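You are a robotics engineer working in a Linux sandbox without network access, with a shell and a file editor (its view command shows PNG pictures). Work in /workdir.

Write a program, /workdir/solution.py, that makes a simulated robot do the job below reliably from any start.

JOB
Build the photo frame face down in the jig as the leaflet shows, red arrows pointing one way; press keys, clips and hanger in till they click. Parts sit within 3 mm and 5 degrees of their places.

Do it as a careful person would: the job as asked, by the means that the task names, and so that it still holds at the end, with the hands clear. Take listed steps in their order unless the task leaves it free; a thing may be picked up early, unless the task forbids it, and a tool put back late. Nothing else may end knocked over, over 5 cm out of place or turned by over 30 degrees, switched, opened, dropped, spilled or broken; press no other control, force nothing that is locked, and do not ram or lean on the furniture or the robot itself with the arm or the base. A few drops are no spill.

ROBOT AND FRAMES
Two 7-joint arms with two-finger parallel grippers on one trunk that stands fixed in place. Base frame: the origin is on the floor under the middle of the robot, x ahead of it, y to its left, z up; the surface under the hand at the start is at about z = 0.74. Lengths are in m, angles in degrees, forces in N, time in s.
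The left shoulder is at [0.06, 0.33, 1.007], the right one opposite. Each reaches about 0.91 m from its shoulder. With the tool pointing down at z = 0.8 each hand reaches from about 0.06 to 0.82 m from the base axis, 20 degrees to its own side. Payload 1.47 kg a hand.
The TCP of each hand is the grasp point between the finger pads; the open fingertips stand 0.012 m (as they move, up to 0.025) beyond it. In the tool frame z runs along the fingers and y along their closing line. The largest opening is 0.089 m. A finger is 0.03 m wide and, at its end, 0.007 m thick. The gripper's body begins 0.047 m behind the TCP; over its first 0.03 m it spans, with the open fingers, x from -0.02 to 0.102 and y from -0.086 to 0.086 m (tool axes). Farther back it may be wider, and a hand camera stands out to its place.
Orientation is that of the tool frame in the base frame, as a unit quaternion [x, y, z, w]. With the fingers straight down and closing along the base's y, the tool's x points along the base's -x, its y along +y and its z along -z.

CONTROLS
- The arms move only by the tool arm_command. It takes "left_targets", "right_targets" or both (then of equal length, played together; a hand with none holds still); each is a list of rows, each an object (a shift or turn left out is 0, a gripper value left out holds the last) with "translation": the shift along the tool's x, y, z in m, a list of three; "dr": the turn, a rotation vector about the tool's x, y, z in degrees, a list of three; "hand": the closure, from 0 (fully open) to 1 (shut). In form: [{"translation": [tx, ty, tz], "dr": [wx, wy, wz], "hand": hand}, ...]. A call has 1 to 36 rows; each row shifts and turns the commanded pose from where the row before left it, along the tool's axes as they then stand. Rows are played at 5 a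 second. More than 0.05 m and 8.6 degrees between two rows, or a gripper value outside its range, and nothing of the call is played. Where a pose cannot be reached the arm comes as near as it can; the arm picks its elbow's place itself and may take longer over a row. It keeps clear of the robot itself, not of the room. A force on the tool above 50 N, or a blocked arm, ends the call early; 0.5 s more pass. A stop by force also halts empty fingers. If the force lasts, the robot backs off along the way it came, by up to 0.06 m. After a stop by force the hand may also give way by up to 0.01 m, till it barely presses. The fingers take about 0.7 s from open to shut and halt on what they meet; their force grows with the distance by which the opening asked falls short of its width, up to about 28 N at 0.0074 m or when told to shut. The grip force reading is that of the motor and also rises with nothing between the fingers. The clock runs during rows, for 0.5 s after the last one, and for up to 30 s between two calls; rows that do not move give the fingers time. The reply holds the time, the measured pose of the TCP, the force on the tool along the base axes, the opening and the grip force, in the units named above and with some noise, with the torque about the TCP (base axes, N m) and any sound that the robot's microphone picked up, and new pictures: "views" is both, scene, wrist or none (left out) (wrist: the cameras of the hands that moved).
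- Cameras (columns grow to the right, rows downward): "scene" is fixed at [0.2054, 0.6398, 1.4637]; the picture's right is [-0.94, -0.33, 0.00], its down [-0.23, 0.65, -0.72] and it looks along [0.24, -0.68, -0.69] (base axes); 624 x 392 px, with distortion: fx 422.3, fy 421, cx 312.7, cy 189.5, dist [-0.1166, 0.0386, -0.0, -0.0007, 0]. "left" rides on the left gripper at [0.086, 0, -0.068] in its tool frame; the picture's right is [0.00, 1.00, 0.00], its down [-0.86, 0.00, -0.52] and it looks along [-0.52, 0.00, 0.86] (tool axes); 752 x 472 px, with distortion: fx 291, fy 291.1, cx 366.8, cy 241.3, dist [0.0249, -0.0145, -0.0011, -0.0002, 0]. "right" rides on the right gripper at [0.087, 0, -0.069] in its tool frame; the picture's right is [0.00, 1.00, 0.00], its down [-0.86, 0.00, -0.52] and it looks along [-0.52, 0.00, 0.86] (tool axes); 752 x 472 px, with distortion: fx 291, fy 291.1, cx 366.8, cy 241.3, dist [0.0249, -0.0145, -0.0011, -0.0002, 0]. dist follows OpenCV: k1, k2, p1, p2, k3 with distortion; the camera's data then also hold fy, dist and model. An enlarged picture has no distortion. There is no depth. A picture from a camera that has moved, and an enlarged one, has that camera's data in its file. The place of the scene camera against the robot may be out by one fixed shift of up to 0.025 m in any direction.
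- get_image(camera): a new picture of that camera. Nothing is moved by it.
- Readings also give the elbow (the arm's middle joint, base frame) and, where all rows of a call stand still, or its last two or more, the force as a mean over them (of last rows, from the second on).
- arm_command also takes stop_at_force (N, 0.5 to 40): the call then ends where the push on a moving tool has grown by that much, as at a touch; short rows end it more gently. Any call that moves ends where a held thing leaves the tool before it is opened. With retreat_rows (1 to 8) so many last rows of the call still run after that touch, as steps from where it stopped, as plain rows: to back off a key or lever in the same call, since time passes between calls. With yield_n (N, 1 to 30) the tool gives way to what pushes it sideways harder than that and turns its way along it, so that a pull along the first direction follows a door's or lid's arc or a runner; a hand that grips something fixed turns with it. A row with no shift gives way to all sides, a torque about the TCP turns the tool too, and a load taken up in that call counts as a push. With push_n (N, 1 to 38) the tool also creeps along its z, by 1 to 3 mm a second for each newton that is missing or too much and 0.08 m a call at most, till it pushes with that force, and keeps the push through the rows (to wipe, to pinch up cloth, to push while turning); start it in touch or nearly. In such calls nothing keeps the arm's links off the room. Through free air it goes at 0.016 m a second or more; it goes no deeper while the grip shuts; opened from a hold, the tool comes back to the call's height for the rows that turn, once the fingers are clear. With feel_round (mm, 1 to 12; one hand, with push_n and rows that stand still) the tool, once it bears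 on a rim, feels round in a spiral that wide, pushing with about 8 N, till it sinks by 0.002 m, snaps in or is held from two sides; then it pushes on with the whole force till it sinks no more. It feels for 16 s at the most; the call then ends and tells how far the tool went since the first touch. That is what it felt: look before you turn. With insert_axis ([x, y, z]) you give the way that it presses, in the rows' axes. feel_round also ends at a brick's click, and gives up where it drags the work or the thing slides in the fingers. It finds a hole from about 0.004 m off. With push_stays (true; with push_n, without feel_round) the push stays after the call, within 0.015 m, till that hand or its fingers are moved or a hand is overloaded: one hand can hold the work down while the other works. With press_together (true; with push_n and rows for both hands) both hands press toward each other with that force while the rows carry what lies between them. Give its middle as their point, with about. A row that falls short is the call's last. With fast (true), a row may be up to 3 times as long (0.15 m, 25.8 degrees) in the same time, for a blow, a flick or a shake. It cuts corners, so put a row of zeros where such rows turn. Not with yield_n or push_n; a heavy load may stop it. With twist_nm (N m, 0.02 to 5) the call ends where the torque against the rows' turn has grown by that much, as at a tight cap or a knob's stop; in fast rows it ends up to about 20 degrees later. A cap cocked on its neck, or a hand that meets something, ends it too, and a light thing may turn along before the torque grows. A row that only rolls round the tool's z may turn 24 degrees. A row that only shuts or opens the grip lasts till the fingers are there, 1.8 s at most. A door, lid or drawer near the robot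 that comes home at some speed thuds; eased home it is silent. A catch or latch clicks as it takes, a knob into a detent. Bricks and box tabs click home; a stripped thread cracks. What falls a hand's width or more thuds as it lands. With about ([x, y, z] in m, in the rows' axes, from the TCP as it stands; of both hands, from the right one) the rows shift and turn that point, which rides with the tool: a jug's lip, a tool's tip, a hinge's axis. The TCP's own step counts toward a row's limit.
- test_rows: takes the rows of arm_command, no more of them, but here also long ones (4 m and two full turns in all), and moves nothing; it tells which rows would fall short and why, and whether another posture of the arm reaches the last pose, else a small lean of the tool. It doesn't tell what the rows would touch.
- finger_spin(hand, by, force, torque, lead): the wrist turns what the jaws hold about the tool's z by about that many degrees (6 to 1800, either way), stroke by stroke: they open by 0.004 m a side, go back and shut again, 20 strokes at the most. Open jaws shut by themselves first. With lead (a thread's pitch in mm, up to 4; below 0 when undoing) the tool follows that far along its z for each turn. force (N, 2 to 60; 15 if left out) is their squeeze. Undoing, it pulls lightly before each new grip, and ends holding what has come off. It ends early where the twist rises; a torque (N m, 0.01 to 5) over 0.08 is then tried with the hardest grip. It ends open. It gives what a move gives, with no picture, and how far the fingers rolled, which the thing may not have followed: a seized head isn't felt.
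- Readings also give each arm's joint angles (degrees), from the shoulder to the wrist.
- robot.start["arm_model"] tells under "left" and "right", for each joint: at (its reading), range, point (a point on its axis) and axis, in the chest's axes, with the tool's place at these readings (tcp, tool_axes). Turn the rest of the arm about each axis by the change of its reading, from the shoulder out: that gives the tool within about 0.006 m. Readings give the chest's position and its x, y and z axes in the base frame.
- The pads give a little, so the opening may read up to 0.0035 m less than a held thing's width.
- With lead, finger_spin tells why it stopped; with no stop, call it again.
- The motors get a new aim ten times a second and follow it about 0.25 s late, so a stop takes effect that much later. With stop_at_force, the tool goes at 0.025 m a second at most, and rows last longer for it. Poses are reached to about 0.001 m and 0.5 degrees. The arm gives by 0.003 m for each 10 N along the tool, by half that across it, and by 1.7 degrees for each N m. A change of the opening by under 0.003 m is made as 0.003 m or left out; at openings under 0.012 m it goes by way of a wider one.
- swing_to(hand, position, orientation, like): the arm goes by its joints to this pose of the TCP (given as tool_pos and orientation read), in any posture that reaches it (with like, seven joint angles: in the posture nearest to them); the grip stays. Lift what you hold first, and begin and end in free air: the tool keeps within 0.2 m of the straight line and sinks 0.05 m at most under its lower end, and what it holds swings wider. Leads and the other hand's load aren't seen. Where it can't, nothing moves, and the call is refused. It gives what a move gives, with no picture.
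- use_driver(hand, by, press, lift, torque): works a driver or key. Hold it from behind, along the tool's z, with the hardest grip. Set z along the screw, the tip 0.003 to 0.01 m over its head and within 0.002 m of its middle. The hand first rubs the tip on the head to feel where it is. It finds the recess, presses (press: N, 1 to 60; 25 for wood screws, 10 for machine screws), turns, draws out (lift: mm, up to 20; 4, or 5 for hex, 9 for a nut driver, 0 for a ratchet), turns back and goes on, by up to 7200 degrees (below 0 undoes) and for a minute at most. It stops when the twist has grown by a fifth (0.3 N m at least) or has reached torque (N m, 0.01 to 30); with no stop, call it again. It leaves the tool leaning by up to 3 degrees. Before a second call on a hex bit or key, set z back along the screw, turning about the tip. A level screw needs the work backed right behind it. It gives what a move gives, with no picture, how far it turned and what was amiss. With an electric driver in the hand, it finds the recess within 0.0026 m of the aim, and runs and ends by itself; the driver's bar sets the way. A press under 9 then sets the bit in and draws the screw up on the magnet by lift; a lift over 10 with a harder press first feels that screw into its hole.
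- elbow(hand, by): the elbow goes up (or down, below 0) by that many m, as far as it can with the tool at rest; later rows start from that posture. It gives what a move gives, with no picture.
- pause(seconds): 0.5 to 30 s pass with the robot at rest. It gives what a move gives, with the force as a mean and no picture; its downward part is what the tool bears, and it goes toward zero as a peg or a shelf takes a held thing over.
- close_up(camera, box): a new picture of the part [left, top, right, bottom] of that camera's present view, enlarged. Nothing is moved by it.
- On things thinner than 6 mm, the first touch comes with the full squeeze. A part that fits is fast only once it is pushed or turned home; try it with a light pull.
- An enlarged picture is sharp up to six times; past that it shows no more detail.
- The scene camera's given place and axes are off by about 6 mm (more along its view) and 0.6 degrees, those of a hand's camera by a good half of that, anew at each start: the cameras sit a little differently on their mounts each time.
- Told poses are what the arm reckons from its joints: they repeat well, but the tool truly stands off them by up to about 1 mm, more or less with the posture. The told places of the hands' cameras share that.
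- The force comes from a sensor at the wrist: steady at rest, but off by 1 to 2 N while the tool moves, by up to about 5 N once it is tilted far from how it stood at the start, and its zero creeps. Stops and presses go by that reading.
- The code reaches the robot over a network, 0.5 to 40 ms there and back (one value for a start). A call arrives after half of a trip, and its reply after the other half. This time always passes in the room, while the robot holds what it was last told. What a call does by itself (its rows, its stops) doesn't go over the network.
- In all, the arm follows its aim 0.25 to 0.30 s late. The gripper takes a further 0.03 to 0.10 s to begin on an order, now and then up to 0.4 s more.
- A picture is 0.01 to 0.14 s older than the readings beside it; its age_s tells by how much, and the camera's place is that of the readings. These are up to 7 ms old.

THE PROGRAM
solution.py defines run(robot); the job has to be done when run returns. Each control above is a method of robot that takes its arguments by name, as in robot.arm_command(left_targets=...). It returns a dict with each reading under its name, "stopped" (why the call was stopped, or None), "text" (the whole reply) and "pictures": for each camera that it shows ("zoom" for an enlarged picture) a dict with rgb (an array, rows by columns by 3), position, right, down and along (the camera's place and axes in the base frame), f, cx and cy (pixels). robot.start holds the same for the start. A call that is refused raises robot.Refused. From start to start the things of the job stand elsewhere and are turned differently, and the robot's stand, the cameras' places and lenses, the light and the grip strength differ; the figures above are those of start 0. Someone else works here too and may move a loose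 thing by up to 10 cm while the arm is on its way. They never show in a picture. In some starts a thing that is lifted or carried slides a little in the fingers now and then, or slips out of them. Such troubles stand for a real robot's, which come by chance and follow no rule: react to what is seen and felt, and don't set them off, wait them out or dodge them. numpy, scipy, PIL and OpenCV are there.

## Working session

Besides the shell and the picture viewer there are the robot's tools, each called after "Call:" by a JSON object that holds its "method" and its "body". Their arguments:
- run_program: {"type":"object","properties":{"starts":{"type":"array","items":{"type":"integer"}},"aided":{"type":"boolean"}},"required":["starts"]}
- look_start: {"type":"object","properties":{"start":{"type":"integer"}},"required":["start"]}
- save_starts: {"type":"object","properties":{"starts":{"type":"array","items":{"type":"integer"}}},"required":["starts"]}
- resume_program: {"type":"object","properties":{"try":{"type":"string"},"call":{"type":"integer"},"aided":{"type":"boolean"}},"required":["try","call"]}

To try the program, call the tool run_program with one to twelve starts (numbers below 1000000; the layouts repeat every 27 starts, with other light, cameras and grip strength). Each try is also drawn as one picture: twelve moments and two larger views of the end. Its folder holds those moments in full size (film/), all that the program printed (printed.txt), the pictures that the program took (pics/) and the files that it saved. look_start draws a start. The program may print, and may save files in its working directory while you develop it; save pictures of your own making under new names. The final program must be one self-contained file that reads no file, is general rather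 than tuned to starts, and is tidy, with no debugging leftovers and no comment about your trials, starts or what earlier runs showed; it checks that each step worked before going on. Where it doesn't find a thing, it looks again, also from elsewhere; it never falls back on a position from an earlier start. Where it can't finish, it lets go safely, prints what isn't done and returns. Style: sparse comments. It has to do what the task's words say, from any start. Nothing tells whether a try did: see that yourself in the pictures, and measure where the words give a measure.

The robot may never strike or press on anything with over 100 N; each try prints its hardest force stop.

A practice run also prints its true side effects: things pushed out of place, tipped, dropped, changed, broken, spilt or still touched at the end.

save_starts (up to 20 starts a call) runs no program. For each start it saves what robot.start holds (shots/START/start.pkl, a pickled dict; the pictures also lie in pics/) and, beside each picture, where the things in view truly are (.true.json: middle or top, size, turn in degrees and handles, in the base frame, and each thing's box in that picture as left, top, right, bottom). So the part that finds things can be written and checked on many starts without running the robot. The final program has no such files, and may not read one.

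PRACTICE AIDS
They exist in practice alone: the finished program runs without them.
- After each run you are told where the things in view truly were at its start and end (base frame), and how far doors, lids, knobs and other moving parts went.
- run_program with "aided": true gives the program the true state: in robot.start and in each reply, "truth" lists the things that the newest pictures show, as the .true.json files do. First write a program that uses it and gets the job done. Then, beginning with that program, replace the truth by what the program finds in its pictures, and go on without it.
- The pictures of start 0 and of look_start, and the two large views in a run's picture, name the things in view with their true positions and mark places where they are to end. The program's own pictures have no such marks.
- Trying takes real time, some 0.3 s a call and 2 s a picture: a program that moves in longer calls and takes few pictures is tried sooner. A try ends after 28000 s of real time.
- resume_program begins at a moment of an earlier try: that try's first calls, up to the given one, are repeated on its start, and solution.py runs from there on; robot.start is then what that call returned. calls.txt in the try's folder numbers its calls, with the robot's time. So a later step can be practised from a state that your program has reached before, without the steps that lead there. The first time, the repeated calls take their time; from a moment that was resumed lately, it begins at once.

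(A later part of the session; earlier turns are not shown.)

```bash
cd /workdir && wc -l src/*.py && ls dev runs 2>/dev/null | head -80
```

```text
   112 src/a_base.py
   241 src/b_vision.py
   541 src/c_arm.py
   140 src/d_parts.py
    87 src/e_grasp.py
   207 src/f_find.py
   245 src/g_bench.py
   223 src/h_hands.py
   386 src/i_build.py
  2182 total
dev:
base0.py
build.py
cal1.py
cal2.py
dv.py
e1.py
e10.py
e11.py
e2.py
e3.py
e4.py
e5.py
e6.py
e7.py
e8.py
e9.py
ed.py
lg.py
lib.py
lint.py
mont.py
ortho.py
p1.py
t.py
t2.py
tap.py
truth.py

runs:
003_start0
004_start0
005_start0
006_start27
007_start27
008_start13
009_start15
009_start20
009_start42
010_start42
011_start0
012_start0
013_start0
014_start0
015_start28
015_start29
015_start30
015_start31
015_start34
015_start35
015_start37
015_start38
015_start43
015_start47
015_start48
015_start49
016_start0
017_start54
017_start56
017_start61
017_start62
017_start74
017_start75
018_start61
```

```bash
cd /workdir && cat src/a_base.py src/b_vision.py
```

```text
"""Builds the photo frame in its jig: rails, keys, glass, photo, back, clips, hanger."""
import functools
import itertools

import cv2
import numpy as np
from scipy.spatial import ConvexHull
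from scipy.spatial.distance import cdist
from scipy.spatial.transform import Rotation

MM = 0.001
EX, EY, EZ = np.eye(3)


class Failed(Exception):
    """A step did not work; the caller may look again and retry."""


class NoWay(Failed):
    """An arm cannot get to a pose."""


class Hopeless(Exception):
    """The job cannot be finished."""


# ---------------------------------------------------------------- geometry

def unit(v):
    v = np.asarray(v, float)
    return v / (np.linalg.norm(v, axis=-1, keepdims=True) + 1e-12)


def norm(v):
    return np.linalg.norm(v, axis=-1)


def expm(v):
    return cv2.Rodrigues(np.array(v, float))[0]


def logm(R):
    return Rotation.from_matrix(R[:3, :3]).as_rotvec()


def turn(axis, degrees):
    return expm(unit(axis) * np.radians(degrees))


def pose(R=None, p=(0, 0, 0)):
    T = np.eye(4)
    if R is not None:
        T[:3, :3] = R
    T[:3, 3] = p
    return T


def inv(T):
    return pose(T[:3, :3].T, -T[:3, :3].T @ T[:3, 3])


def apply(T, P):
    return np.asarray(P, float) @ T[:3, :3].T + T[:3, 3]


def shifted(T, d):
    return pose(T[:3, :3], T[:3, 3] + d)


def raised(T, dz):
    return shifted(T, EZ * dz)


def backed(T, d):
    return shifted(T, -T[:3, 2] * d)


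def turned(T, R, about):
    return pose(R @ T[:3, :3], about + R @ (T[:3, 3] - about))


def axes(y, z):
    z = unit(z)
    x = unit(np.cross(y, z))
    return np.column_stack([x, np.cross(z, x), z])


def angle(A, B):
    return np.degrees(np.arccos(np.clip((np.sum(A[:3, :3] * B[:3, :3]) - 1) / 2, -1, 1)))


def heading(v):
    return np.degrees(np.arctan2(v[1], v[0]))


def wrap(degrees):
    return (degrees + 180) % 360 - 180


def between(A, B, s):
    R = A[:3, :3] @ expm(s * logm(A[:3, :3].T @ B[:3, :3]))
    return pose(R, A[:3, 3] + s * (B[:3, 3] - A[:3, 3]))


def downward(camera_side):
    """Fingers straight down, the camera toward the given heading."""
    return turn(EZ, camera_side) @ np.diag([1.0, -1.0, -1.0])


def sight_from(azimuth, tilt):
    """A line of sight tilted off the plumb line, the eye toward the given heading."""
    return turn(EZ, azimuth) @ turn(EY, tilt) @ -EZ
# ---------------------------------------------------------------- pictures and model fitting

def camera_pose(pic):
    U, _, V = np.linalg.svd(np.column_stack([pic["right"], pic["down"], pic["along"]]))
    return pose(U @ V, pic["position"])


def sample(image, uv):
    flat = np.asarray(uv, np.float32).reshape(-1, 2)
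    if not len(flat):
        return np.zeros(np.shape(uv)[:-1] + image.shape[2:], image.dtype)
    grid = np.resize(flat, (-(-len(flat) // 512), 512, 2))
    out = cv2.remap(image, grid, None, cv2.INTER_LINEAR, borderMode=cv2.BORDER_REPLICATE)
    return out.reshape((-1,) + image.shape[2:])[:len(flat)].reshape(np.shape(uv)[:-1] + image.shape[2:])


def disc(radius):
    return cv2.getStructuringElement(cv2.MORPH_ELLIPSE, (2 * int(radius) + 1,) * 2)


class View:
    """An undistorted picture, its camera's pose, and the pixels that the robot hides."""

    def __init__(self, pic, C, tool=None, gap=None):
        self.f, self.c = pic["f"], np.array([pic["cx"], pic["cy"]])
        self.rgb = np.ascontiguousarray(pic["rgb"])
        if pic.get("dist") is not None:
            K = np.array([[self.f, 0, self.c[0]], [0, pic.get("fy", self.f), self.c[1]], [0, 0, 1]])
            plain = K.copy()
            plain[1, 1] = self.f
            maps = cv2.initUndistortRectifyMap(K, np.array(pic["dist"], float), None, plain,
                                               self.rgb.shape[1::-1], cv2.CV_32FC1)
            self.rgb = cv2.remap(self.rgb, *maps, cv2.INTER_CUBIC, borderMode=cv2.BORDER_REPLICATE)
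        self.C, self.tool, self.gap = C, tool, gap
        self.hidden = np.ones(self.rgb.shape[:2], np.uint8)
        self.hidden[5:-5, 5:-5] = 0
        self.blockers = None
        self._smooth = None

    @property
    def eye(self):
        return self.C[:3, 3]

    @property
    def smooth(self):
        if self._smooth is None:
            self._smooth = cv2.GaussianBlur(self.rgb.astype(np.float32), (0, 0), 0.9)
        return self._smooth

    def local(self, P):
        return (np.asarray(P, float) - self.eye) @ self.C[:3, :3]

    def project(self, P):
        d = self.local(P)
        return d[..., :2] / np.maximum(d[..., 2:], 0.005) * self.f + self.c

    def ray(self, uv):
        d = (np.asarray(uv, float) - self.c) / self.f
        return unit(np.concatenate([d, np.ones_like(d[..., :1])], -1) @ self.C[:3, :3].T)

    def on_level(self, uv, z):
        d = self.ray(uv)
        return self.eye + d * (z - self.eye[2]) / np.minimum(d[..., 2:], -1e-3)

    def pixels_per_mm(self, P):
        return self.f * MM / max(self.local(P)[2], 0.02)

    def shows(self, uv):
        return sample(self.hidden, np.round(np.clip(uv, -10, 2000))) == 0

    def mask(self, pieces):
        out = np.zeros(self.rgb.shape[:2], np.uint8)
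        for P in pieces:
            if self.local(P)[:, 2].max() > 0.01:
                hull = cv2.convexHull(np.clip(self.project(P), -2e4, 2e4).astype(np.float32))
                cv2.fillConvexPoly(out, np.round(hull * 8).astype(np.int32), 1, shift=3)
        return out

    def hide(self, pieces, grow=3):
        self.hidden |= cv2.dilate(self.mask(pieces), disc(grow))
        return self


def along_segments(view, T, A, B, spacing):
    """Points on the model's segments A-B, with the picture's normals to their right."""
    a, b = view.project(apply(T, A)), view.project(apply(T, B))
    length = np.minimum(norm(b - a), 3000) + 1e-9
    ends = np.cumsum(length)
    at = np.arange(spacing / 2, ends[-1], spacing) if len(ends) else np.zeros(0)
    k = np.searchsorted(ends, at)
    s = (1 - (ends[k] - at) / length[k])[:, None]
    d = unit(b - a)[k]
    return A[k] + s * (B[k] - A[k]), np.column_stack([d[:, 1], -d[:, 0]])


class Wire:
    """Straight edges that show as a change of colour."""

    def __init__(self, segments, shade=None):
        self.segments, self.shade = np.asarray(segments, float), shade

    def outline(self, view, T, spacing=5):
        return along_segments(view, T, self.segments[:, 0], self.segments[:, 1], spacing)


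class Solid:
    """A union of convex pieces, known by its silhouette."""

    def __init__(self, pieces, shade=None):
        hulls = [ConvexHull(P) for P in pieces]
        self.pieces = [h.points[h.vertices] for h in hulls]
        self.planes = [np.unique(h.equations.round(7), axis=0) for h in hulls]
        self.points = np.vstack(self.pieces)
        self.shade = shade

    def placed(self, T):
        return [apply(T, P) for P in self.pieces]

    def outline(self, view, T, spacing=5):
        rims = []
        for P in self.pieces:
            uv = view.project(apply(T, P))
            k = cv2.convexHull(uv.astype(np.float32), returnPoints=False)[:, 0]
            rims.append((P[k], uv[k]))
        X, n = along_segments(view, T, np.vstack([P for P, _ in rims]),
                              np.vstack([np.roll(P, -1, 0) for P, _ in rims]), spacing)
        beyond = view.project(apply(T, X)) + 1.5 * n
        free = np.ones(len(X), bool)
        for _, uv in rims:
            d = np.roll(uv, -1, 0) - uv
            normals = np.column_stack([d[:, 1], -d[:, 0]])
            free &= (beyond @ normals.T - np.sum(uv * normals, 1)).max(1) > 0
        return X[free], n[free]


def ring(points):
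    points = np.asarray(points, float)
    return np.stack([points, np.roll(points, -1, 0)], 1)


def prism(outline, low, high):
    """All in mm."""
    return np.array([[x, y, z] for x, y in outline for z in (low, high)]) * MM


def block(x, y, z):
    return prism(itertools.product(x, y), *z)


def ramp(v, low, high):
    return np.clip((v - low) / (high - low), 0, 1)


def brassiness(rgb):
    r, g, b = np.moveaxis(np.asarray(rgb, np.float32) + 4, -1, 0)
    return ramp((g - b) / g, 0.35, 0.55) * ramp(g / r, 0.69, 0.76) * ramp(r / g, 0.93, 1.03)


def find_edges(view, uv, n, reach, shade):
    """Offset along each normal of the likeliest edge, and how distinct it is (0 to 1)."""
    steps = np.arange(-int(np.ceil(reach)) - 3, int(np.ceil(reach)) + 4)
    line = uv[:, None] + steps[None, :, None] * n[:, None]
    side = np.column_stack([-n[:, 1], n[:, 0]])[:, None]
    colour = np.mean([sample(view.smooth, line + k * side) for k in (range(-9, 10, 3) if shade == "clear" else (-1.5, 0, 1.5))], 0)
    slope = norm(colour[:, 2:] - colour[:, :-2])
    inner, outer = colour[:, :-6], colour[:, 6:]
    before, mid, after = slope[:, 1:-3], slope[:, 2:-2], slope[:, 3:-1]
    contrast = (mid - 2.5) / (norm(colour[:, 3:-3]) + 40)
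    if shade == "clear":
        contrast = 2.5 * (mid - 1.5) / (norm(colour[:, 3:-3]) + 40)
    elif shade == "dark":
        contrast = contrast * (0.25 + 0.75 * ramp(outer.max(2) / (inner.max(2) + 1), 0.85, 1.05))
        contrast = contrast * (1 - 0.8 * ramp(np.ptp(inner, axis=2), 22, 50))
    elif shade == "brass":
        contrast = contrast * (1 - 0.7 * brassiness(outer)) * (0.4 + 0.6 * brassiness(inner))
    strength = np.clip(contrast, 0, None) / (np.abs(contrast) + 0.04) * ((mid >= before) & (mid >= after))
    k = np.argmax(strength * (1 - 0.35 * (steps[3:-3] / (reach + 1)) ** 2), 1)
    i = np.arange(len(k))
    bend = np.minimum(before[i, k] - 2 * mid[i, k] + after[i, k], -1e-6)
    return steps[3:-3][k] + np.clip((before[i, k] - after[i, k]) / (2 * bend), -0.5, 0.5), strength[i, k]


def visible_outline(model, view, T, spacing=5):
    X, n = model.outline(view, T, spacing)
    P = apply(T, X)
    uv = view.project(P)
    seen = ((uv > 4) & (uv < np.array(view.rgb.shape[1::-1]) - 5)).all(1)
    if view.blockers is not None and seen.any():
        seen[seen] = ~view.blockers.hide(view.eye, P[seen])
    return P[seen], uv[seen], n[seen]


def support(model, views, T, within=1.5):
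    """Share of the model's outline that lies on edges of the pictures."""
    hits = []
    for view, pose_in_view in zip(views, T if isinstance(T, list) else [T] * len(views)):
        _, uv, n = visible_outline(model, view, pose_in_view)
        if len(uv):
            offset, strength = find_edges(view, uv, n, within + 1, model.shade)
            hits.append(ramp(strength, 0.1, 0.45) * (1 - ramp(np.abs(offset), within, within + 1.5)))
    return sum(h.sum() for h in hits) / max(sum(len(h) for h in hits), 20)


def fit(model, views, T, sigma, reaches=(8, 5, 3, 2, 2), frame=None, slack=0.2, within=1.5):
    """Move the pose T until the model lies on the pictures' edges; gives pose and support.

    sigma tells how far T may be off: mm along, then degrees about the axes of frame.
    slack is how far (mm) each picture's camera may be off against the others.
    """
    start, T = T, T.copy()
    F = np.eye(3) if frame is None else frame[:3, :3]
    loose = slack if len(views) > 1 else 1e-4
    prior = 1 / np.r_[np.array(sigma[:3]) * MM, np.radians(sigma[3:]), [loose * MM] * (2 * len(views))] ** 2
    shifts = np.zeros((len(views), 2))
    for reach in reaches:
        off = np.r_[(T[:3, 3] - start[:3, 3]) @ F, logm(T[:3, :3] @ start[:3, :3].T) @ F, shifts.ravel()]
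        rows, offsets, weights = [], [], []
        for k, view in enumerate(views):
            P, uv, n = visible_outline(model, view, shifted(T, view.C[:3, :2] @ shifts[k]))
            if not len(P):
                continue
            offset, strength = find_edges(view, uv, n, reach, model.shade)
            d = view.local(P)
            g = np.column_stack([n, -np.sum(n * d[:, :2], 1) / d[:, 2]]) * view.f / d[:, 2:]
            J = np.zeros((len(P), len(prior)))
            J[:, 6 + 2 * k:8 + 2 * k] = g[:, :2]
            g = g @ view.C[:3, :3].T
            J[:, :3], J[:, 3:6] = g @ F, np.cross(P - T[:3, 3], g) @ F
            rows.append(J)
            offsets.append(offset)
            weights.append(strength ** 2)
        if not rows:
            return start, 0.0
        J, r, strength = np.vstack(rows), np.concatenate(offsets), np.concatenate(weights)
        x = np.zeros(len(prior))
        for scale in (reach, reach / 2, reach / 3, reach / 4):
            w = strength / (1 + ((r - J @ x) / max(scale, 0.7)) ** 2) ** 1.5 / max(1, reach / 3)
            x = np.linalg.solve((J.T * w) @ J + np.diag(prior), J.T @ (w * r) - prior * off)
        T = pose(expm(F @ x[3:6]) @ T[:3, :3], T[:3, 3] + F @ x[:3])
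        shifts += x[6:].reshape(-1, 2)
    return T, support(model, views, [shifted(T, v.C[:3, :2] @ s) for v, s in zip(views, shifts)], within)
```

```bash
cd /workdir && cat src/c_arm.py
```

```text
# ---------------------------------------------------------------- gripper and obstacles

OPEN = 0.0889
HALF_FINGER = 0.015
CAMERA_AXES = axes((-0.856, 0, -0.517), (-0.517, 0, 0.856))
CAMERA_PLACE = {"left": (0.0867, 0, -0.0695), "right": (0.0867, 0, -0.0687)}


def fingertip(gap):
    """How far the fingertips stand beyond the TCP; the fingers swing on 55 mm links."""
    return np.sqrt(0.055 ** 2 - (gap / 2 - 0.009) ** 2) - 0.0302


def closure(gap):
    return float(np.clip(1 - gap / OPEN, 0, 1))


def finger_blocks(gap):
    g, t = gap / 2 / MM, fingertip(gap) / MM
    one = [block((-16, 16), (g, g + 7), (t - 41, t)),
           block((-8, 8), (g, g + 14), (t - 48, t - 11)),
           block((-14, 14), (g + 3, g + 19), (t - 75, t - 38)),
           block((-8, 8), (g + 5, g + 27), (t - 68, t - 48)),
           block((-8, 8), (g + 5, g + 36), (t - 72, t - 55)),
           block((-7, 7), (15, min(86, g + 51)), (-85, max(t - 63 - g / 2, -56)))]
    return [P * [1, side, 1] for P in one for side in (1, -1)]


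def hand_blocks(gap):
    return finger_blocks(gap) + [block((-30, 30), (-51, 51), (-85, -46)),
                                 block((-37, 37), (-50, 50), (-150, -80)),
                                 block((-61, -35), (-18, 18), (-120, -80)),
                                 block((70, 110), (-18, 18), (-104, -60)),
                                 block((35, 85), (-7, 7), (-130, -88))]


def skin(P, step):
    """Points on the faces of an upright block."""
    low, high = P.min(0), P.max(0)
    grid = np.stack(np.meshgrid(*[np.linspace(a, b, int(np.ceil((b - a) / step)) + 1)
                                  for a, b in zip(low, high)]), -1).reshape(-1, 3)
    return grid[(np.isclose(grid, low) | np.isclose(grid, high)).any(1)]


@functools.lru_cache(maxsize=300)
def _hand_skin(gap, step):
    return np.vstack([skin(P, step) for P in hand_blocks(gap)])


def hand_skin(gap, step=0.025):
    return _hand_skin(round(float(gap), 3), step)


@functools.lru_cache(maxsize=300)
def close_skin(gap):
    """Dense points on the fingers' ends, and sparser ones on the rest of the hand."""
    ends, rest = np.vstack([skin(P, 0.0024) for P in finger_blocks(gap)[:4]]), hand_skin(gap, 0.009)
    limit = fingertip(gap) - 0.026
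    return ends[ends[:, 2] > limit], rest[rest[:, 2] < limit]


def hand_room(boxes, T, gap):
    """How far the hand at T stays off the boxes; all but the fingers' ends count 3.5 mm nearer."""
    ends, rest = close_skin(round(float(gap), 4))
    near = boxes.distance(apply(T, ends), 0.008).min()
    return near if near < 0 else min(near, boxes.distance(apply(T, rest), 0.0115).min() - 0.0035)


class Boxes:
    """Named obstacles."""

    def __init__(self):
        self.named = {}
        self._all = None

    def put(self, name, T, pieces):
        self.named[name] = [(T @ pose(None, (P.min(0) + P.max(0)) / 2), np.ptp(P, axis=0) / 2) for P in pieces]
        self._all = None
        return self

    def drop(self, name):
        self.named.pop(name, None)
        self._all = None

    def without(self, *names):
        rest = Boxes()
        rest.named = {k: v for k, v in self.named.items() if k not in names}
        return rest

    def only(self, *names):
        return self.without(*set(self.named).difference(names))

    def corners(self):
        signs = np.array(list(itertools.product((-1, 1), repeat=3)))
        return [apply(T, signs * half) for boxes in self.named.values() for T, half in boxes]

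    def near(self, P, horizon):
        if self._all is None:
            boxes = [b for group in self.named.values() for b in group]
            T, half = np.reshape([b[0] for b in boxes], (-1, 4, 4)), np.reshape([b[1] for b in boxes], (-1, 3))
            self._all = T[:, :3, :3], T[:, :3, 3], half, np.einsum("nij,nj->ni", np.abs(T[:, :3, :3]), half)
        R, centre, half, extent = self._all
        near = ((centre - extent < P.max(0) + horizon) & (centre + extent > P.min(0) - horizon)).all(1)
        return R[near], centre[near, None], half[near, None]

    def distance(self, P, horizon=0.1):
        """Signed distance of each point to the nearest box, at most horizon."""
        R, centre, half = self.near(P, horizon)
        d = np.abs((P[None] - centre) @ R) - half
        return (norm(np.maximum(d, 0)) + np.minimum(d.max(2), 0)).min(0, initial=horizon)

    def hide(self, eye, P):
        """Which of the points lie behind a box, seen from eye?"""
        R, centre, half = self.near(np.vstack([P, eye]), 0)
        start, ray = (eye - centre) @ R, (P - eye)[None] @ R + 1e-9
        half = np.sign(ray) * np.maximum(half - 0.0004, 0.0002)
        enter, leave = ((-half - start) / ray).max(2), ((half - start) / ray).min(2)
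        return ((enter < leave) & (enter > 0) & (enter < 1 - 0.0012 / norm(P - eye))).any(0)


class FingerEdges:
    """Edges of the hand's own fingers, by which its camera's true mount is found."""
    shade = "dark"
    ONE = np.array([[[10, 0, -0.85], [-10, 0, -0.95]], [[-14.5, 0, -5], [-14.45, 0, -18]],
                    [[16.1, 6.95, -9], [16.1, 6.95, -4]], [[16.1, 6, -2.1], [16.1, 3, -2.1]]]) * MM

    def outline(self, view, T, spacing=5):
        one = self.ONE + [0, view.gap / 2, fingertip(view.gap) + 0.00016]
        both = np.vstack([one, one[:, ::-1] * [1, -1, 1]])
        X, n = along_segments(view, T, both[:, 0], both[:, 1], spacing / 2)
        outer = X[:, 0] > 0.0155
        inside = np.column_stack([0.016 * outer, X[:, 1] + np.sign(X[:, 1]) * np.where(outer, -0.0035, 0.0035),
                                  np.full(len(X), fingertip(view.gap) - 0.012)])
        away = view.project(apply(T, X)) - view.project(apply(T, inside))
        return X, n * np.sign(np.sum(away * n, 1))[:, None]


# ---------------------------------------------------------------- one arm

def subdivide(path, step, degrees):
    out = []
    for A, B in zip(path, path[1:]):
        n = int(max(1, np.ceil(max(norm(A[:3, 3] - B[:3, 3]) / step, angle(A, B) / degrees) - 1e-6)))
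        out += [between(A, B, (i + 1) / n) for i in range(n)]
    return out


def sweep(A, B, extra_roll=0):
    """Poses from A to B that lean by the shortest way and roll about the tool's z."""
    pivot = np.cross(A[:3, 2], B[:3, 2])
    lean = unit(pivot) * np.arctan2(norm(pivot), A[:3, 2] @ B[:3, 2])
    rest = (expm(lean) @ A[:3, :3]).T @ B[:3, :3]
    roll = heading(rest[:, 0])
    roll -= extra_roll * np.sign(roll)
    n = int(np.ceil(max(abs(roll), np.degrees(norm(lean)), 1) / 30))
    return [pose(expm(s * lean) @ A[:3, :3] @ turn(EZ, s * roll), A[:3, 3] + s * (B[:3, 3] - A[:3, 3]))
            for s in np.linspace(0, 1, n + 1)]


class Arm:
    RADII = np.array([0.06] * 3 + [0.06] * 6 + [0.052, 0.048, 0.044, 0.044])

    def __init__(self, robot, name, room, air):
        self.robot, self.name, self.room, self.air = robot, name, room, air
        self.side = 1 if name == "left" else -1
        self.other = None
        start = robot.start
        model = start["arm_model"][name]
        chest = pose(axes(*np.array(start["chest axes"])[1:]), start["chest position"])
        self.joint_axes = unit(model["axis"]) @ chest[:3, :3].T
        self.joint_points = apply(chest, model["point"])
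        self.model_q = np.array(model["at"], float)
        self.model_T = chest @ pose(axes(*np.array(model["tool_axes"])[1:]), model["tcp"])
        self.low, self.high = np.array(model["range"], float).T
        self.shoulder = self.joint_points[0]
        self.mount = pose(CAMERA_AXES, CAMERA_PLACE[name])
        self.true_mount = self.mount
        self.lens = start["pictures"][name]
        self.held = self.in_hand = None
        self.clicks, self.tried = 0, []
        self.read(start)
        self.aim = self.T

    def read(self, reply):
        def value(key):
            return np.array(reply[f"{self.name}_{key}"], float)
        self.T = pose(Rotation.from_quat(value("orientation")).as_matrix(), value("tool_pos"))
        self.q, self.force, self.torque = value("joint angles"), value("wrist_force"), value("wrist_torque")
        self.gap = float(value("finger_gap"))
        self.clicks += any(line.startswith("heard") and ("snap" in line or "click" in line)
                           for line in reply.get("text", "").splitlines())

    def outline(self, gap):
        """Points on the hand and on what it holds, in the tool's frame."""
        if self.held is None:
            return hand_skin(gap)
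        return np.vstack([hand_skin(gap), apply(self.in_hand, np.vstack([self.held.solid.points, self.held.skin[::60]]))])

    def reluctance(self, T):
        """Grows with the way to the grasp pose T, and with each earlier try at it."""
        tries = sum(norm(T[:3, 3] - old[:3, 3]) < 0.008 and angle(T, old) < 15 for old in self.tried)
        return 0.5 * norm(T[:3, 3] - self.shoulder) + 0.5 * tries

    # ---- kinematics

    def chain(self, q):
        """Tool pose, Jacobian and joint points at the joint angles q."""
        R, p = np.eye(3), np.zeros(3)
        A, P = np.empty((7, 3)), np.empty((7, 3))
        for i, a in enumerate(np.radians(q - self.model_q)):
            A[i], P[i] = R @ self.joint_axes[i], R @ self.joint_points[i] + p
            R = R @ expm(self.joint_axes[i] * a)
            p = P[i] - R @ self.joint_points[i]
        T = pose(R, p) @ self.model_T
        return T, np.vstack([np.cross(A, T[:3, 3] - P).T, A.T]), P

    def converge(self, q, goal, rounds, tidy=False):
        """Least-motion steps to the goal, as the arm takes them; tidy also brings the elbow up."""
        for i in range(rounds + 1):
            T, J, _ = self.chain(q)
            e = np.r_[goal[:3, 3] - T[:3, 3], cv2.Rodrigues(goal[:3, :3] @ T[:3, :3].T)[0][:, 0]]
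            pulling = tidy and i < rounds - 6
            if norm(e[:3]) < 4e-4 and norm(e[3:]) < 3e-3 and not pulling:
                return q
            gain = J.T @ np.linalg.inv(J @ J.T + 1e-4 * np.eye(6))
            dq = np.degrees(gain @ e)
            if pulling:
                wish = np.clip(q, self.low + 25, self.high - 25) - q
                wish[2] -= 0.5 * q[2]
                dq += 0.5 * (wish - gain @ (J @ wish))
            q = q + dq * min(1, 25 / (np.abs(dq).max() + 1e-9))
            if tidy:
                q[6] = wrap(q[6])
        return None

    def margin(self, q):
        return min((q - self.low).min(), (self.high - q).min())

    def strain(self, q):
        """How awkward a posture is: near the joints' ends, stretched out, or with a low elbow."""
        _, J, P = self.chain(q)
        out = unit(P[4] - P[0])
        bend, top = [unit(v - out * (v @ out)) for v in (P[3] - P[0], EZ)]
        return (ramp(-self.margin(q), -30, 0) ** 2 + ramp(norm(P[4] - P[0]), 0.6, 0.65) ** 2
                + ramp(-np.linalg.svd(J, compute_uv=False)[-1], -0.06, 0) ** 2 + 1.5 * (1 - bend @ top))

    def sound(self, q):
        return q is not None and self.margin(q) > 2 and q[3] > 36

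    def balls(self, q):
        """Centres of the balls (RADII) that cover the arm's links."""
        T, _, P = self.chain(q)
        return np.vstack([np.linspace(P[0], P[3], 4)[:3], np.linspace(P[3], P[4], 7)[:6], P[4], P[6],
                          apply(T, [[0, 0, -0.245], [0, 0, -0.2]])])

    def postures(self, T):
        """Sound joint angles for the pose T, the least awkward first."""
        wrist = backed(T, 0.247)[:3, 3] - self.shoulder
        if norm(wrist) > 0.725:
            return []
        found = []
        for roll, pitch in ((0, 60), (70, 70), (-70, 70)):
            seed = np.array([-self.side * heading(wrist), 10, 0, 100, roll, pitch, 0])
            twist = heading((self.chain(seed)[0][:3, :3].T @ T[:3, :3])[:, 0])
            seed[6] = -self.side * twist
            q = self.converge(seed, T, 24, tidy=True)
            if self.sound(q) and all(np.abs(q - known).max() > 20 for known in found) and self.clear_of_base(q, T):
                found.append(q)
            if found and T[2, 2] < -0.9:
                break
        return sorted(found, key=self.strain)

    def clear_of_base(self, q, T):
        balls = self.balls(q)
        column = self.shoulder - np.outer([0.07, 0.14, 0.21], EZ)
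        fixed = np.vstack([column, column * [1, -1, 1], balls[:3]])
        points = apply(T, hand_skin(0.04))
        return cdist(points, fixed).min() > 0.085 and cdist(balls[9:], fixed).min() > 0.125

    def links_clear(self, q):
        return (self.air.distance(self.balls(q)[3:]) - self.RADII[3:]).min() > 0.005

    def clear(self, q, T, gap, spacing):
        """Do hand, load and links keep their distance from the bench and the other arm?"""
        points, balls, other = apply(T, self.outline(gap)), self.balls(q), self.other
        if self.air.distance(points, 0.03).min() < spacing or not self.clear_of_base(q, T) or not self.links_clear(q):
            return False
        theirs = other.balls(other.q)
        their_hand = Boxes().put("hand", other.T, hand_blocks(other.gap))
        return ((cdist(balls, theirs) - self.RADII - self.RADII[:, None]).min() > 0.015
                and (cdist(points, theirs) - self.RADII).min() > 0.015
                and (their_hand.distance(balls) - self.RADII).min() > 0.015
                and their_hand.distance(points, 0.03).min() > spacing)

    def rehearse(self, q, path, gap=None, spacing=0.008):
        """Joint angles after the path, or None; with a gap, also looks for collisions."""
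        for T in subdivide(path, 0.025, 10):
            q = self.converge(q, T, 5)
            if not self.sound(q) or (gap is not None and not self.clear(q, T, gap, spacing)):
                return None
        return q

    def posture_for(self, path):
        """A posture at the path's first pose from which the arm can follow all of it."""
        return next((q for q in self.postures(path[0]) if self.rehearse(q, path) is not None), None)

    def aloft(self, T, way, gap, least=0.0):
        """The pose T, moved along way until hand and load are in free air."""
        points = apply(T, self.outline(gap))
        for d in np.arange(least, 0.25, 0.005):
            if self.air.distance(points + way * d, 0.02).min() > 0.01:
                return shifted(T, way * d)
        raise NoWay(f"no free air over {T[:3, 3].round(3)}")

    # ---- motion

    def play(self, poses, gaps=None, bearing=False, **options):
        """One row for each pose; tells why the arm stopped. A tool that is bearing on something lags its aim."""
        rows = []
        for i, T in enumerate(poses):
            step = inv(poses[i - 1] if i else self.aim) @ T
            rows.append({"translation": step[:3, 3].tolist(), "dr": np.degrees(logm(step)).tolist()})
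            if gaps is not None:
                rows[-1]["hand"] = closure(gaps[i])
        try:
            reply = self.robot.arm_command(**{self.name + "_targets": rows}, **options)
        except self.robot.Refused as refusal:
            raise NoWay(f"{self.name} arm refused: {refusal}") from refusal
        self.read(reply)
        self.other.read(reply)
        self.aim, stopped = poses[-1], reply["stopped"]
        if stopped or not bearing:
            if stopped or "push_n" in options or norm(self.T[:3, 3] - self.aim[:3, 3]) > 0.004:
                self.aim = pose(self.aim[:3, :3], self.T[:3, 3])
            if angle(self.T, self.aim) > 1.2:
                self.aim = pose(self.T[:3, :3], self.aim[:3, 3])
        if stopped and "left the tool" in stopped:
            self.rest()
            self.check_hold()
            done = int(np.argmin([norm(T[:3, 3] - self.T[:3, 3]) + angle(T, self.T) * MM for T in poses]))
            return self.play(poses[done:], gaps and gaps[done:], bearing, **options)
        return stopped

    def check_hold(self):
        if self.held is not None and self.gap < 0.0009:
            raise Failed(f"the {self.held.name} slipped out")

    def follow(self, path, gap=None, step=0.03, degrees=7.5, still=0):
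        poses = subdivide([self.aim] + list(path), step, degrees)
        poses = [between(self.aim, poses[0], 0.4)] + poses[:-1] + [between(([self.aim] + poses)[-2], poses[-1], 0.7)]
        poses += [path[-1]] * (1 + still)
        for i in range(0, len(poses), 36):
            part = poses[i:i + 36]
            stopped = self.play(part, None if gap is None else [gap] * len(part))
            if stopped:
                raise Failed(f"{self.name} arm stopped: {stopped}")
            if norm(self.T[:3, 3] - part[-1][:3, 3]) > 0.012:
                raise NoWay(f"{self.name} arm fell short of {part[-1][:3, 3].round(3)}")

    def settle(self, T, tolerance=0.0004, tries=4):
        """Take out what the joints' friction leaves between the tool and the pose T."""
        for i in range(tries):
            miss = T[:3, 3] - self.T[:3, 3]
            if norm(miss) < tolerance and angle(T, self.T) < 0.35:
                return
            R = self.aim[:3, :3] if angle(T, self.T) < 0.35 else T[:3, :3] @ self.T[:3, :3].T @ self.aim[:3, :3]
            self.play([pose(R, self.aim[:3, 3] + miss * (1 if norm(miss) > 0.0015 else 0.6))])

    def set_gap(self, gap, rows=3):
        self.play([self.aim] * rows, [gap] * rows)

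    def rest(self, seconds=0.5):
        self.read(self.robot.pause(seconds=seconds))

    def touch(self, way, force, step=0.001):
        """Go along the vector way until the push has grown by force; tells whether it has."""
        poses = subdivide([self.aim, shifted(self.aim, way)], max(step, norm(way) / 36), 8)
        return bool(self.play(poses, bearing=True, stop_at_force=force))

    def ease(self):
        """Take the load off the tool by aiming it where it is."""
        if norm(self.T[:3, 3] - self.aim[:3, 3]) > 0.0008:
            self.play(subdivide([self.aim, pose(self.aim[:3, :3], self.T[:3, 3])], 0.005, 8), bearing=True)

    def wiggle(self, radius, twist=0.0):
        """From a touch, circle under a light push, so that what rests on an edge slides off it."""
        start = self.aim
        poses = [turned(shifted(start, [x, y, -0.003]), turn(EZ, twist * np.sin(1.18 * i)), start[:3, 3])
                 for i, (x, y) in enumerate(arc(radius, span=(0, 720), count=17))]
        self.play(poses + [raised(start, -0.003)], bearing=True)
        self.ease()

    def push_home(self, clicks, most):
        """From a touch, push straight down till more clicks than those are heard; then ease off."""
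        zero, way = self.force, 0.2 * unit((self.shoulder - self.T[:3, 3]) * [1, 1, 0]) - EZ
        for _ in range(24):
            push = self.force - zero
            if self.clicks > clicks or push[2] > most or norm(push) > 44:
                break
            # Under load the arm creeps away from its shoulder; the aim makes up for that.
            if self.play([shifted(self.aim, 0.0025 * way + 0.00012 * push * [1, 1, 0])], bearing=True):
                break
        self.ease()
        return self.clicks > clicks

    def withdraw(self, way):
        """Leave a contact; only in free air does the reading tell where the arm is aimed."""
        self.play(subdivide([self.aim, shifted(self.aim, way)], 0.008, 8))
        self.aim = pose(self.aim[:3, :3], self.T[:3, 3])

    def routes(self, A, B):
        top = max(A[2, 3], B[2, 3])
        for extra_roll in (0, 360):
            yield sweep(A, B, extra_roll)
        for lift, inward in ((0.0, 0), (0.05, 0), (0.06, 0.08), (0.14, 0), (0.14, 0.12)):
            ends = [shifted(T, [-inward * (T[0, 3] > 0.42), 0, top + lift - T[2, 3]]) for T in (A, B)]
            for extra_roll in (0, 360):
                yield [A] + sweep(*ends, extra_roll) + [B]

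    def travel(self, T, then=(), gap=None, step=0.04):
        """Go through free air to T, arriving in a posture from which the poses in then can follow."""
        onward = [T] + list(then)
        best = self.posture_for(onward)
        if best is None:
            raise NoWay(f"{self.name} arm cannot reach {T[:3, 3].round(3)}")
        wide = max(self.gap, gap or 0)
        at_ends = min(self.air.distance(apply(E, self.outline(wide)), 0.03).min() for E in (self.aim, T))
        spacing = min(0.015, at_ends - 0.002)
        fallback = None
        for route in self.routes(self.aim, T):
            q = self.rehearse(self.q, route)
            if q is None or self.rehearse(q, onward) is None or self.rehearse(self.q, route, wide, spacing) is None:
                continue
            if self.strain(q) < self.strain(best) + (0.3 if self.held is None else 0.8):
                return self.follow(route[1:], gap, step)
            fallback = fallback or route
        if self.swing(T, best, wide, spacing):
            return self.follow([T], gap, step)
        if fallback is None:
            raise NoWay(f"{self.name} arm finds no way to {T[:3, 3].round(3)}")
        self.follow(fallback[1:], gap, step)

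    def swing(self, T, goal, gap, spacing):
        """Change posture high above the bench and end above T."""
        for level, inward in ((0.88, 0), (0.95, 0), (0.95, 0.1), (1.05, 0.05), (1.12, 0.15)):
            A, B = [shifted(E, [-inward * (E[0, 3] > 0.42), 0, max(0, level - E[2, 3])]) for E in (self.aim, T)]
            qa, qb = self.rehearse(self.q, [self.aim, A], gap, spacing), self.rehearse(goal, [T, B], gap, spacing)
            if qa is None or qb is None:
                continue
            if all(self.clear(q, self.chain(q)[0], gap, 0.025) for q in np.linspace(qa, qb, 24)):
                self.follow([A])
                try:
                    reply = self.robot.swing_to(hand=self.name, position=B[:3, 3].tolist(), like=qb.tolist(),
                                                orientation=Rotation.from_matrix(B[:3, :3]).as_quat().tolist())
                except self.robot.Refused:
                    continue
                self.read(reply)
                self.aim = B if norm(self.T[:3, 3] - B[:3, 3]) < 0.003 else self.T
                if reply["stopped"]:
                    raise Failed(f"{self.name} arm stopped: {reply['stopped']}")
                return True
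        return False

    # ---- its camera

    def view_of(self, pic):
        tool = camera_pose(pic) @ inv(self.mount)
        return View(pic, tool @ self.true_mount, tool, self.gap)

    def blockers(self):
        """What may stand in this camera's way: the things on the bench, and the other arm."""
        other = self.other
        links = [P + np.array([[-0.85], [0.85]]) * radius for P, radius in zip(other.balls(other.q), self.RADII)]
        return self.room.without().put("hand", other.T, hand_blocks(other.gap)).put("links", np.eye(4), links)

    def hide_robot(self, view, grow=3):
        own = finger_blocks(self.gap) + [block((-30, 36), (-51, 51), (-50, -46))]
        view.blockers = self.blockers().put("own", view.tool, own)
        if self.held is not None:
            view.blockers.put("held", view.tool @ self.in_hand, self.held.boxes)
        view.hide([apply(view.tool, P) for P in own], grow)
        return view.hide([apply(self.other.T, P) for P in hand_blocks(self.other.gap)], grow + view.f / 200)

    def look(self):
        return self.hide_robot(self.view_of(self.robot.get_image(camera=self.name)["pictures"][self.name]))

    def zoom(self, P, span, bare=False):
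        """An enlarged picture, at least span metres high, round the point P."""
        d = apply(inv(self.T @ self.true_mount), P)
        size = np.array(self.lens["rgb"].shape[1::-1])
        times = np.clip(size[1] * d[2] ** 2 / (self.lens["f"] * span * norm(d)), 1.05, 6)
        half = size / times / 2
        middle = np.clip(d[:2] / d[2] * self.lens["f"] + [self.lens["cx"], self.lens["cy"]], half, size - half)
        box = [int(round(v)) for v in (*(middle - half), *(middle + half))]
        view = self.view_of(self.robot.close_up(camera=self.name, box=box)["pictures"]["zoom"])
        return view if bare else self.hide_robot(view)

    def eye_pose(self, P, sight, distance, camera_side, slant=20):
        """Tool pose whose camera sees P along sight, the fingers slant degrees off that line."""
        sight = unit(sight)
        R = axes(np.cross(sight, turn(EZ, camera_side)[:, 0]), sight) @ turn(EY, slant)
        return pose(R, P - sight * distance - R @ self.true_mount[:3, 3])

    def vantage(self, P, sight, distance):
        """Bring the camera to where it sees P along sight; tells whether the arm got there."""
        poses = [self.eye_pose(P, sight, distance, side, slant) for slant in (12, 33) for side in range(5, 360, 30)]
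        poses.sort(key=lambda T: angle(T, self.T) / 150 + 2 * T[2, 2])
        options = []
        for T in poses:
            q = self.posture_for([T]) if T[2, 2] < -0.6 and (distance < 0.2 or sight @ T[:3, 2] > 0.95) else None
            if q is not None and self.clear(q, T, OPEN, 0.015):
                options.append((self.strain(q) + angle(T, self.T) / 200 + T[2, 2], T))
                if len(options) == 4 or self.strain(q) < 0.1:
                    break
        for _, T in sorted(options, key=lambda option: option[0]):
            try:
                self.travel(T, gap=OPEN)
            except NoWay:
                continue
            self.rest()
            return True
        return False

    def calibrate(self):
        """Find how the camera truly sits on the hand, from the open fingers in its picture."""
        views = []
        for side in (1, -1):
            tip = apply(self.T, [0.002, side * (self.gap / 2 + 0.002), fingertip(self.gap) - 0.004])
            view = self.zoom(tip, 0.038, bare=True)
            view.C = self.mount
            views.append(view)
        edges, best = FingerEdges(), (None, 0)
        for shift in sorted(itertools.product((0, -3, 3, -6, 6), repeat=3), key=norm):
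            T, _ = fit(edges, views, pose(None, np.array(shift) * MM), (5, 5, 5, 0.2, 0.2, 0.2), (30, 20, 12), slack=1e-3)
            found = fit(edges, views, T, (2, 2, 2, 0.4, 0.4, 0.4), (8, 4, 2, 2), slack=1e-3, within=1)
            best = max(best, found, key=lambda f: f[1])
            if best[1] > 0.85:
                break
        if best[1] > 0.6:
            self.true_mount = inv(best[0]) @ self.mount
        return best[1] > 0.6
```

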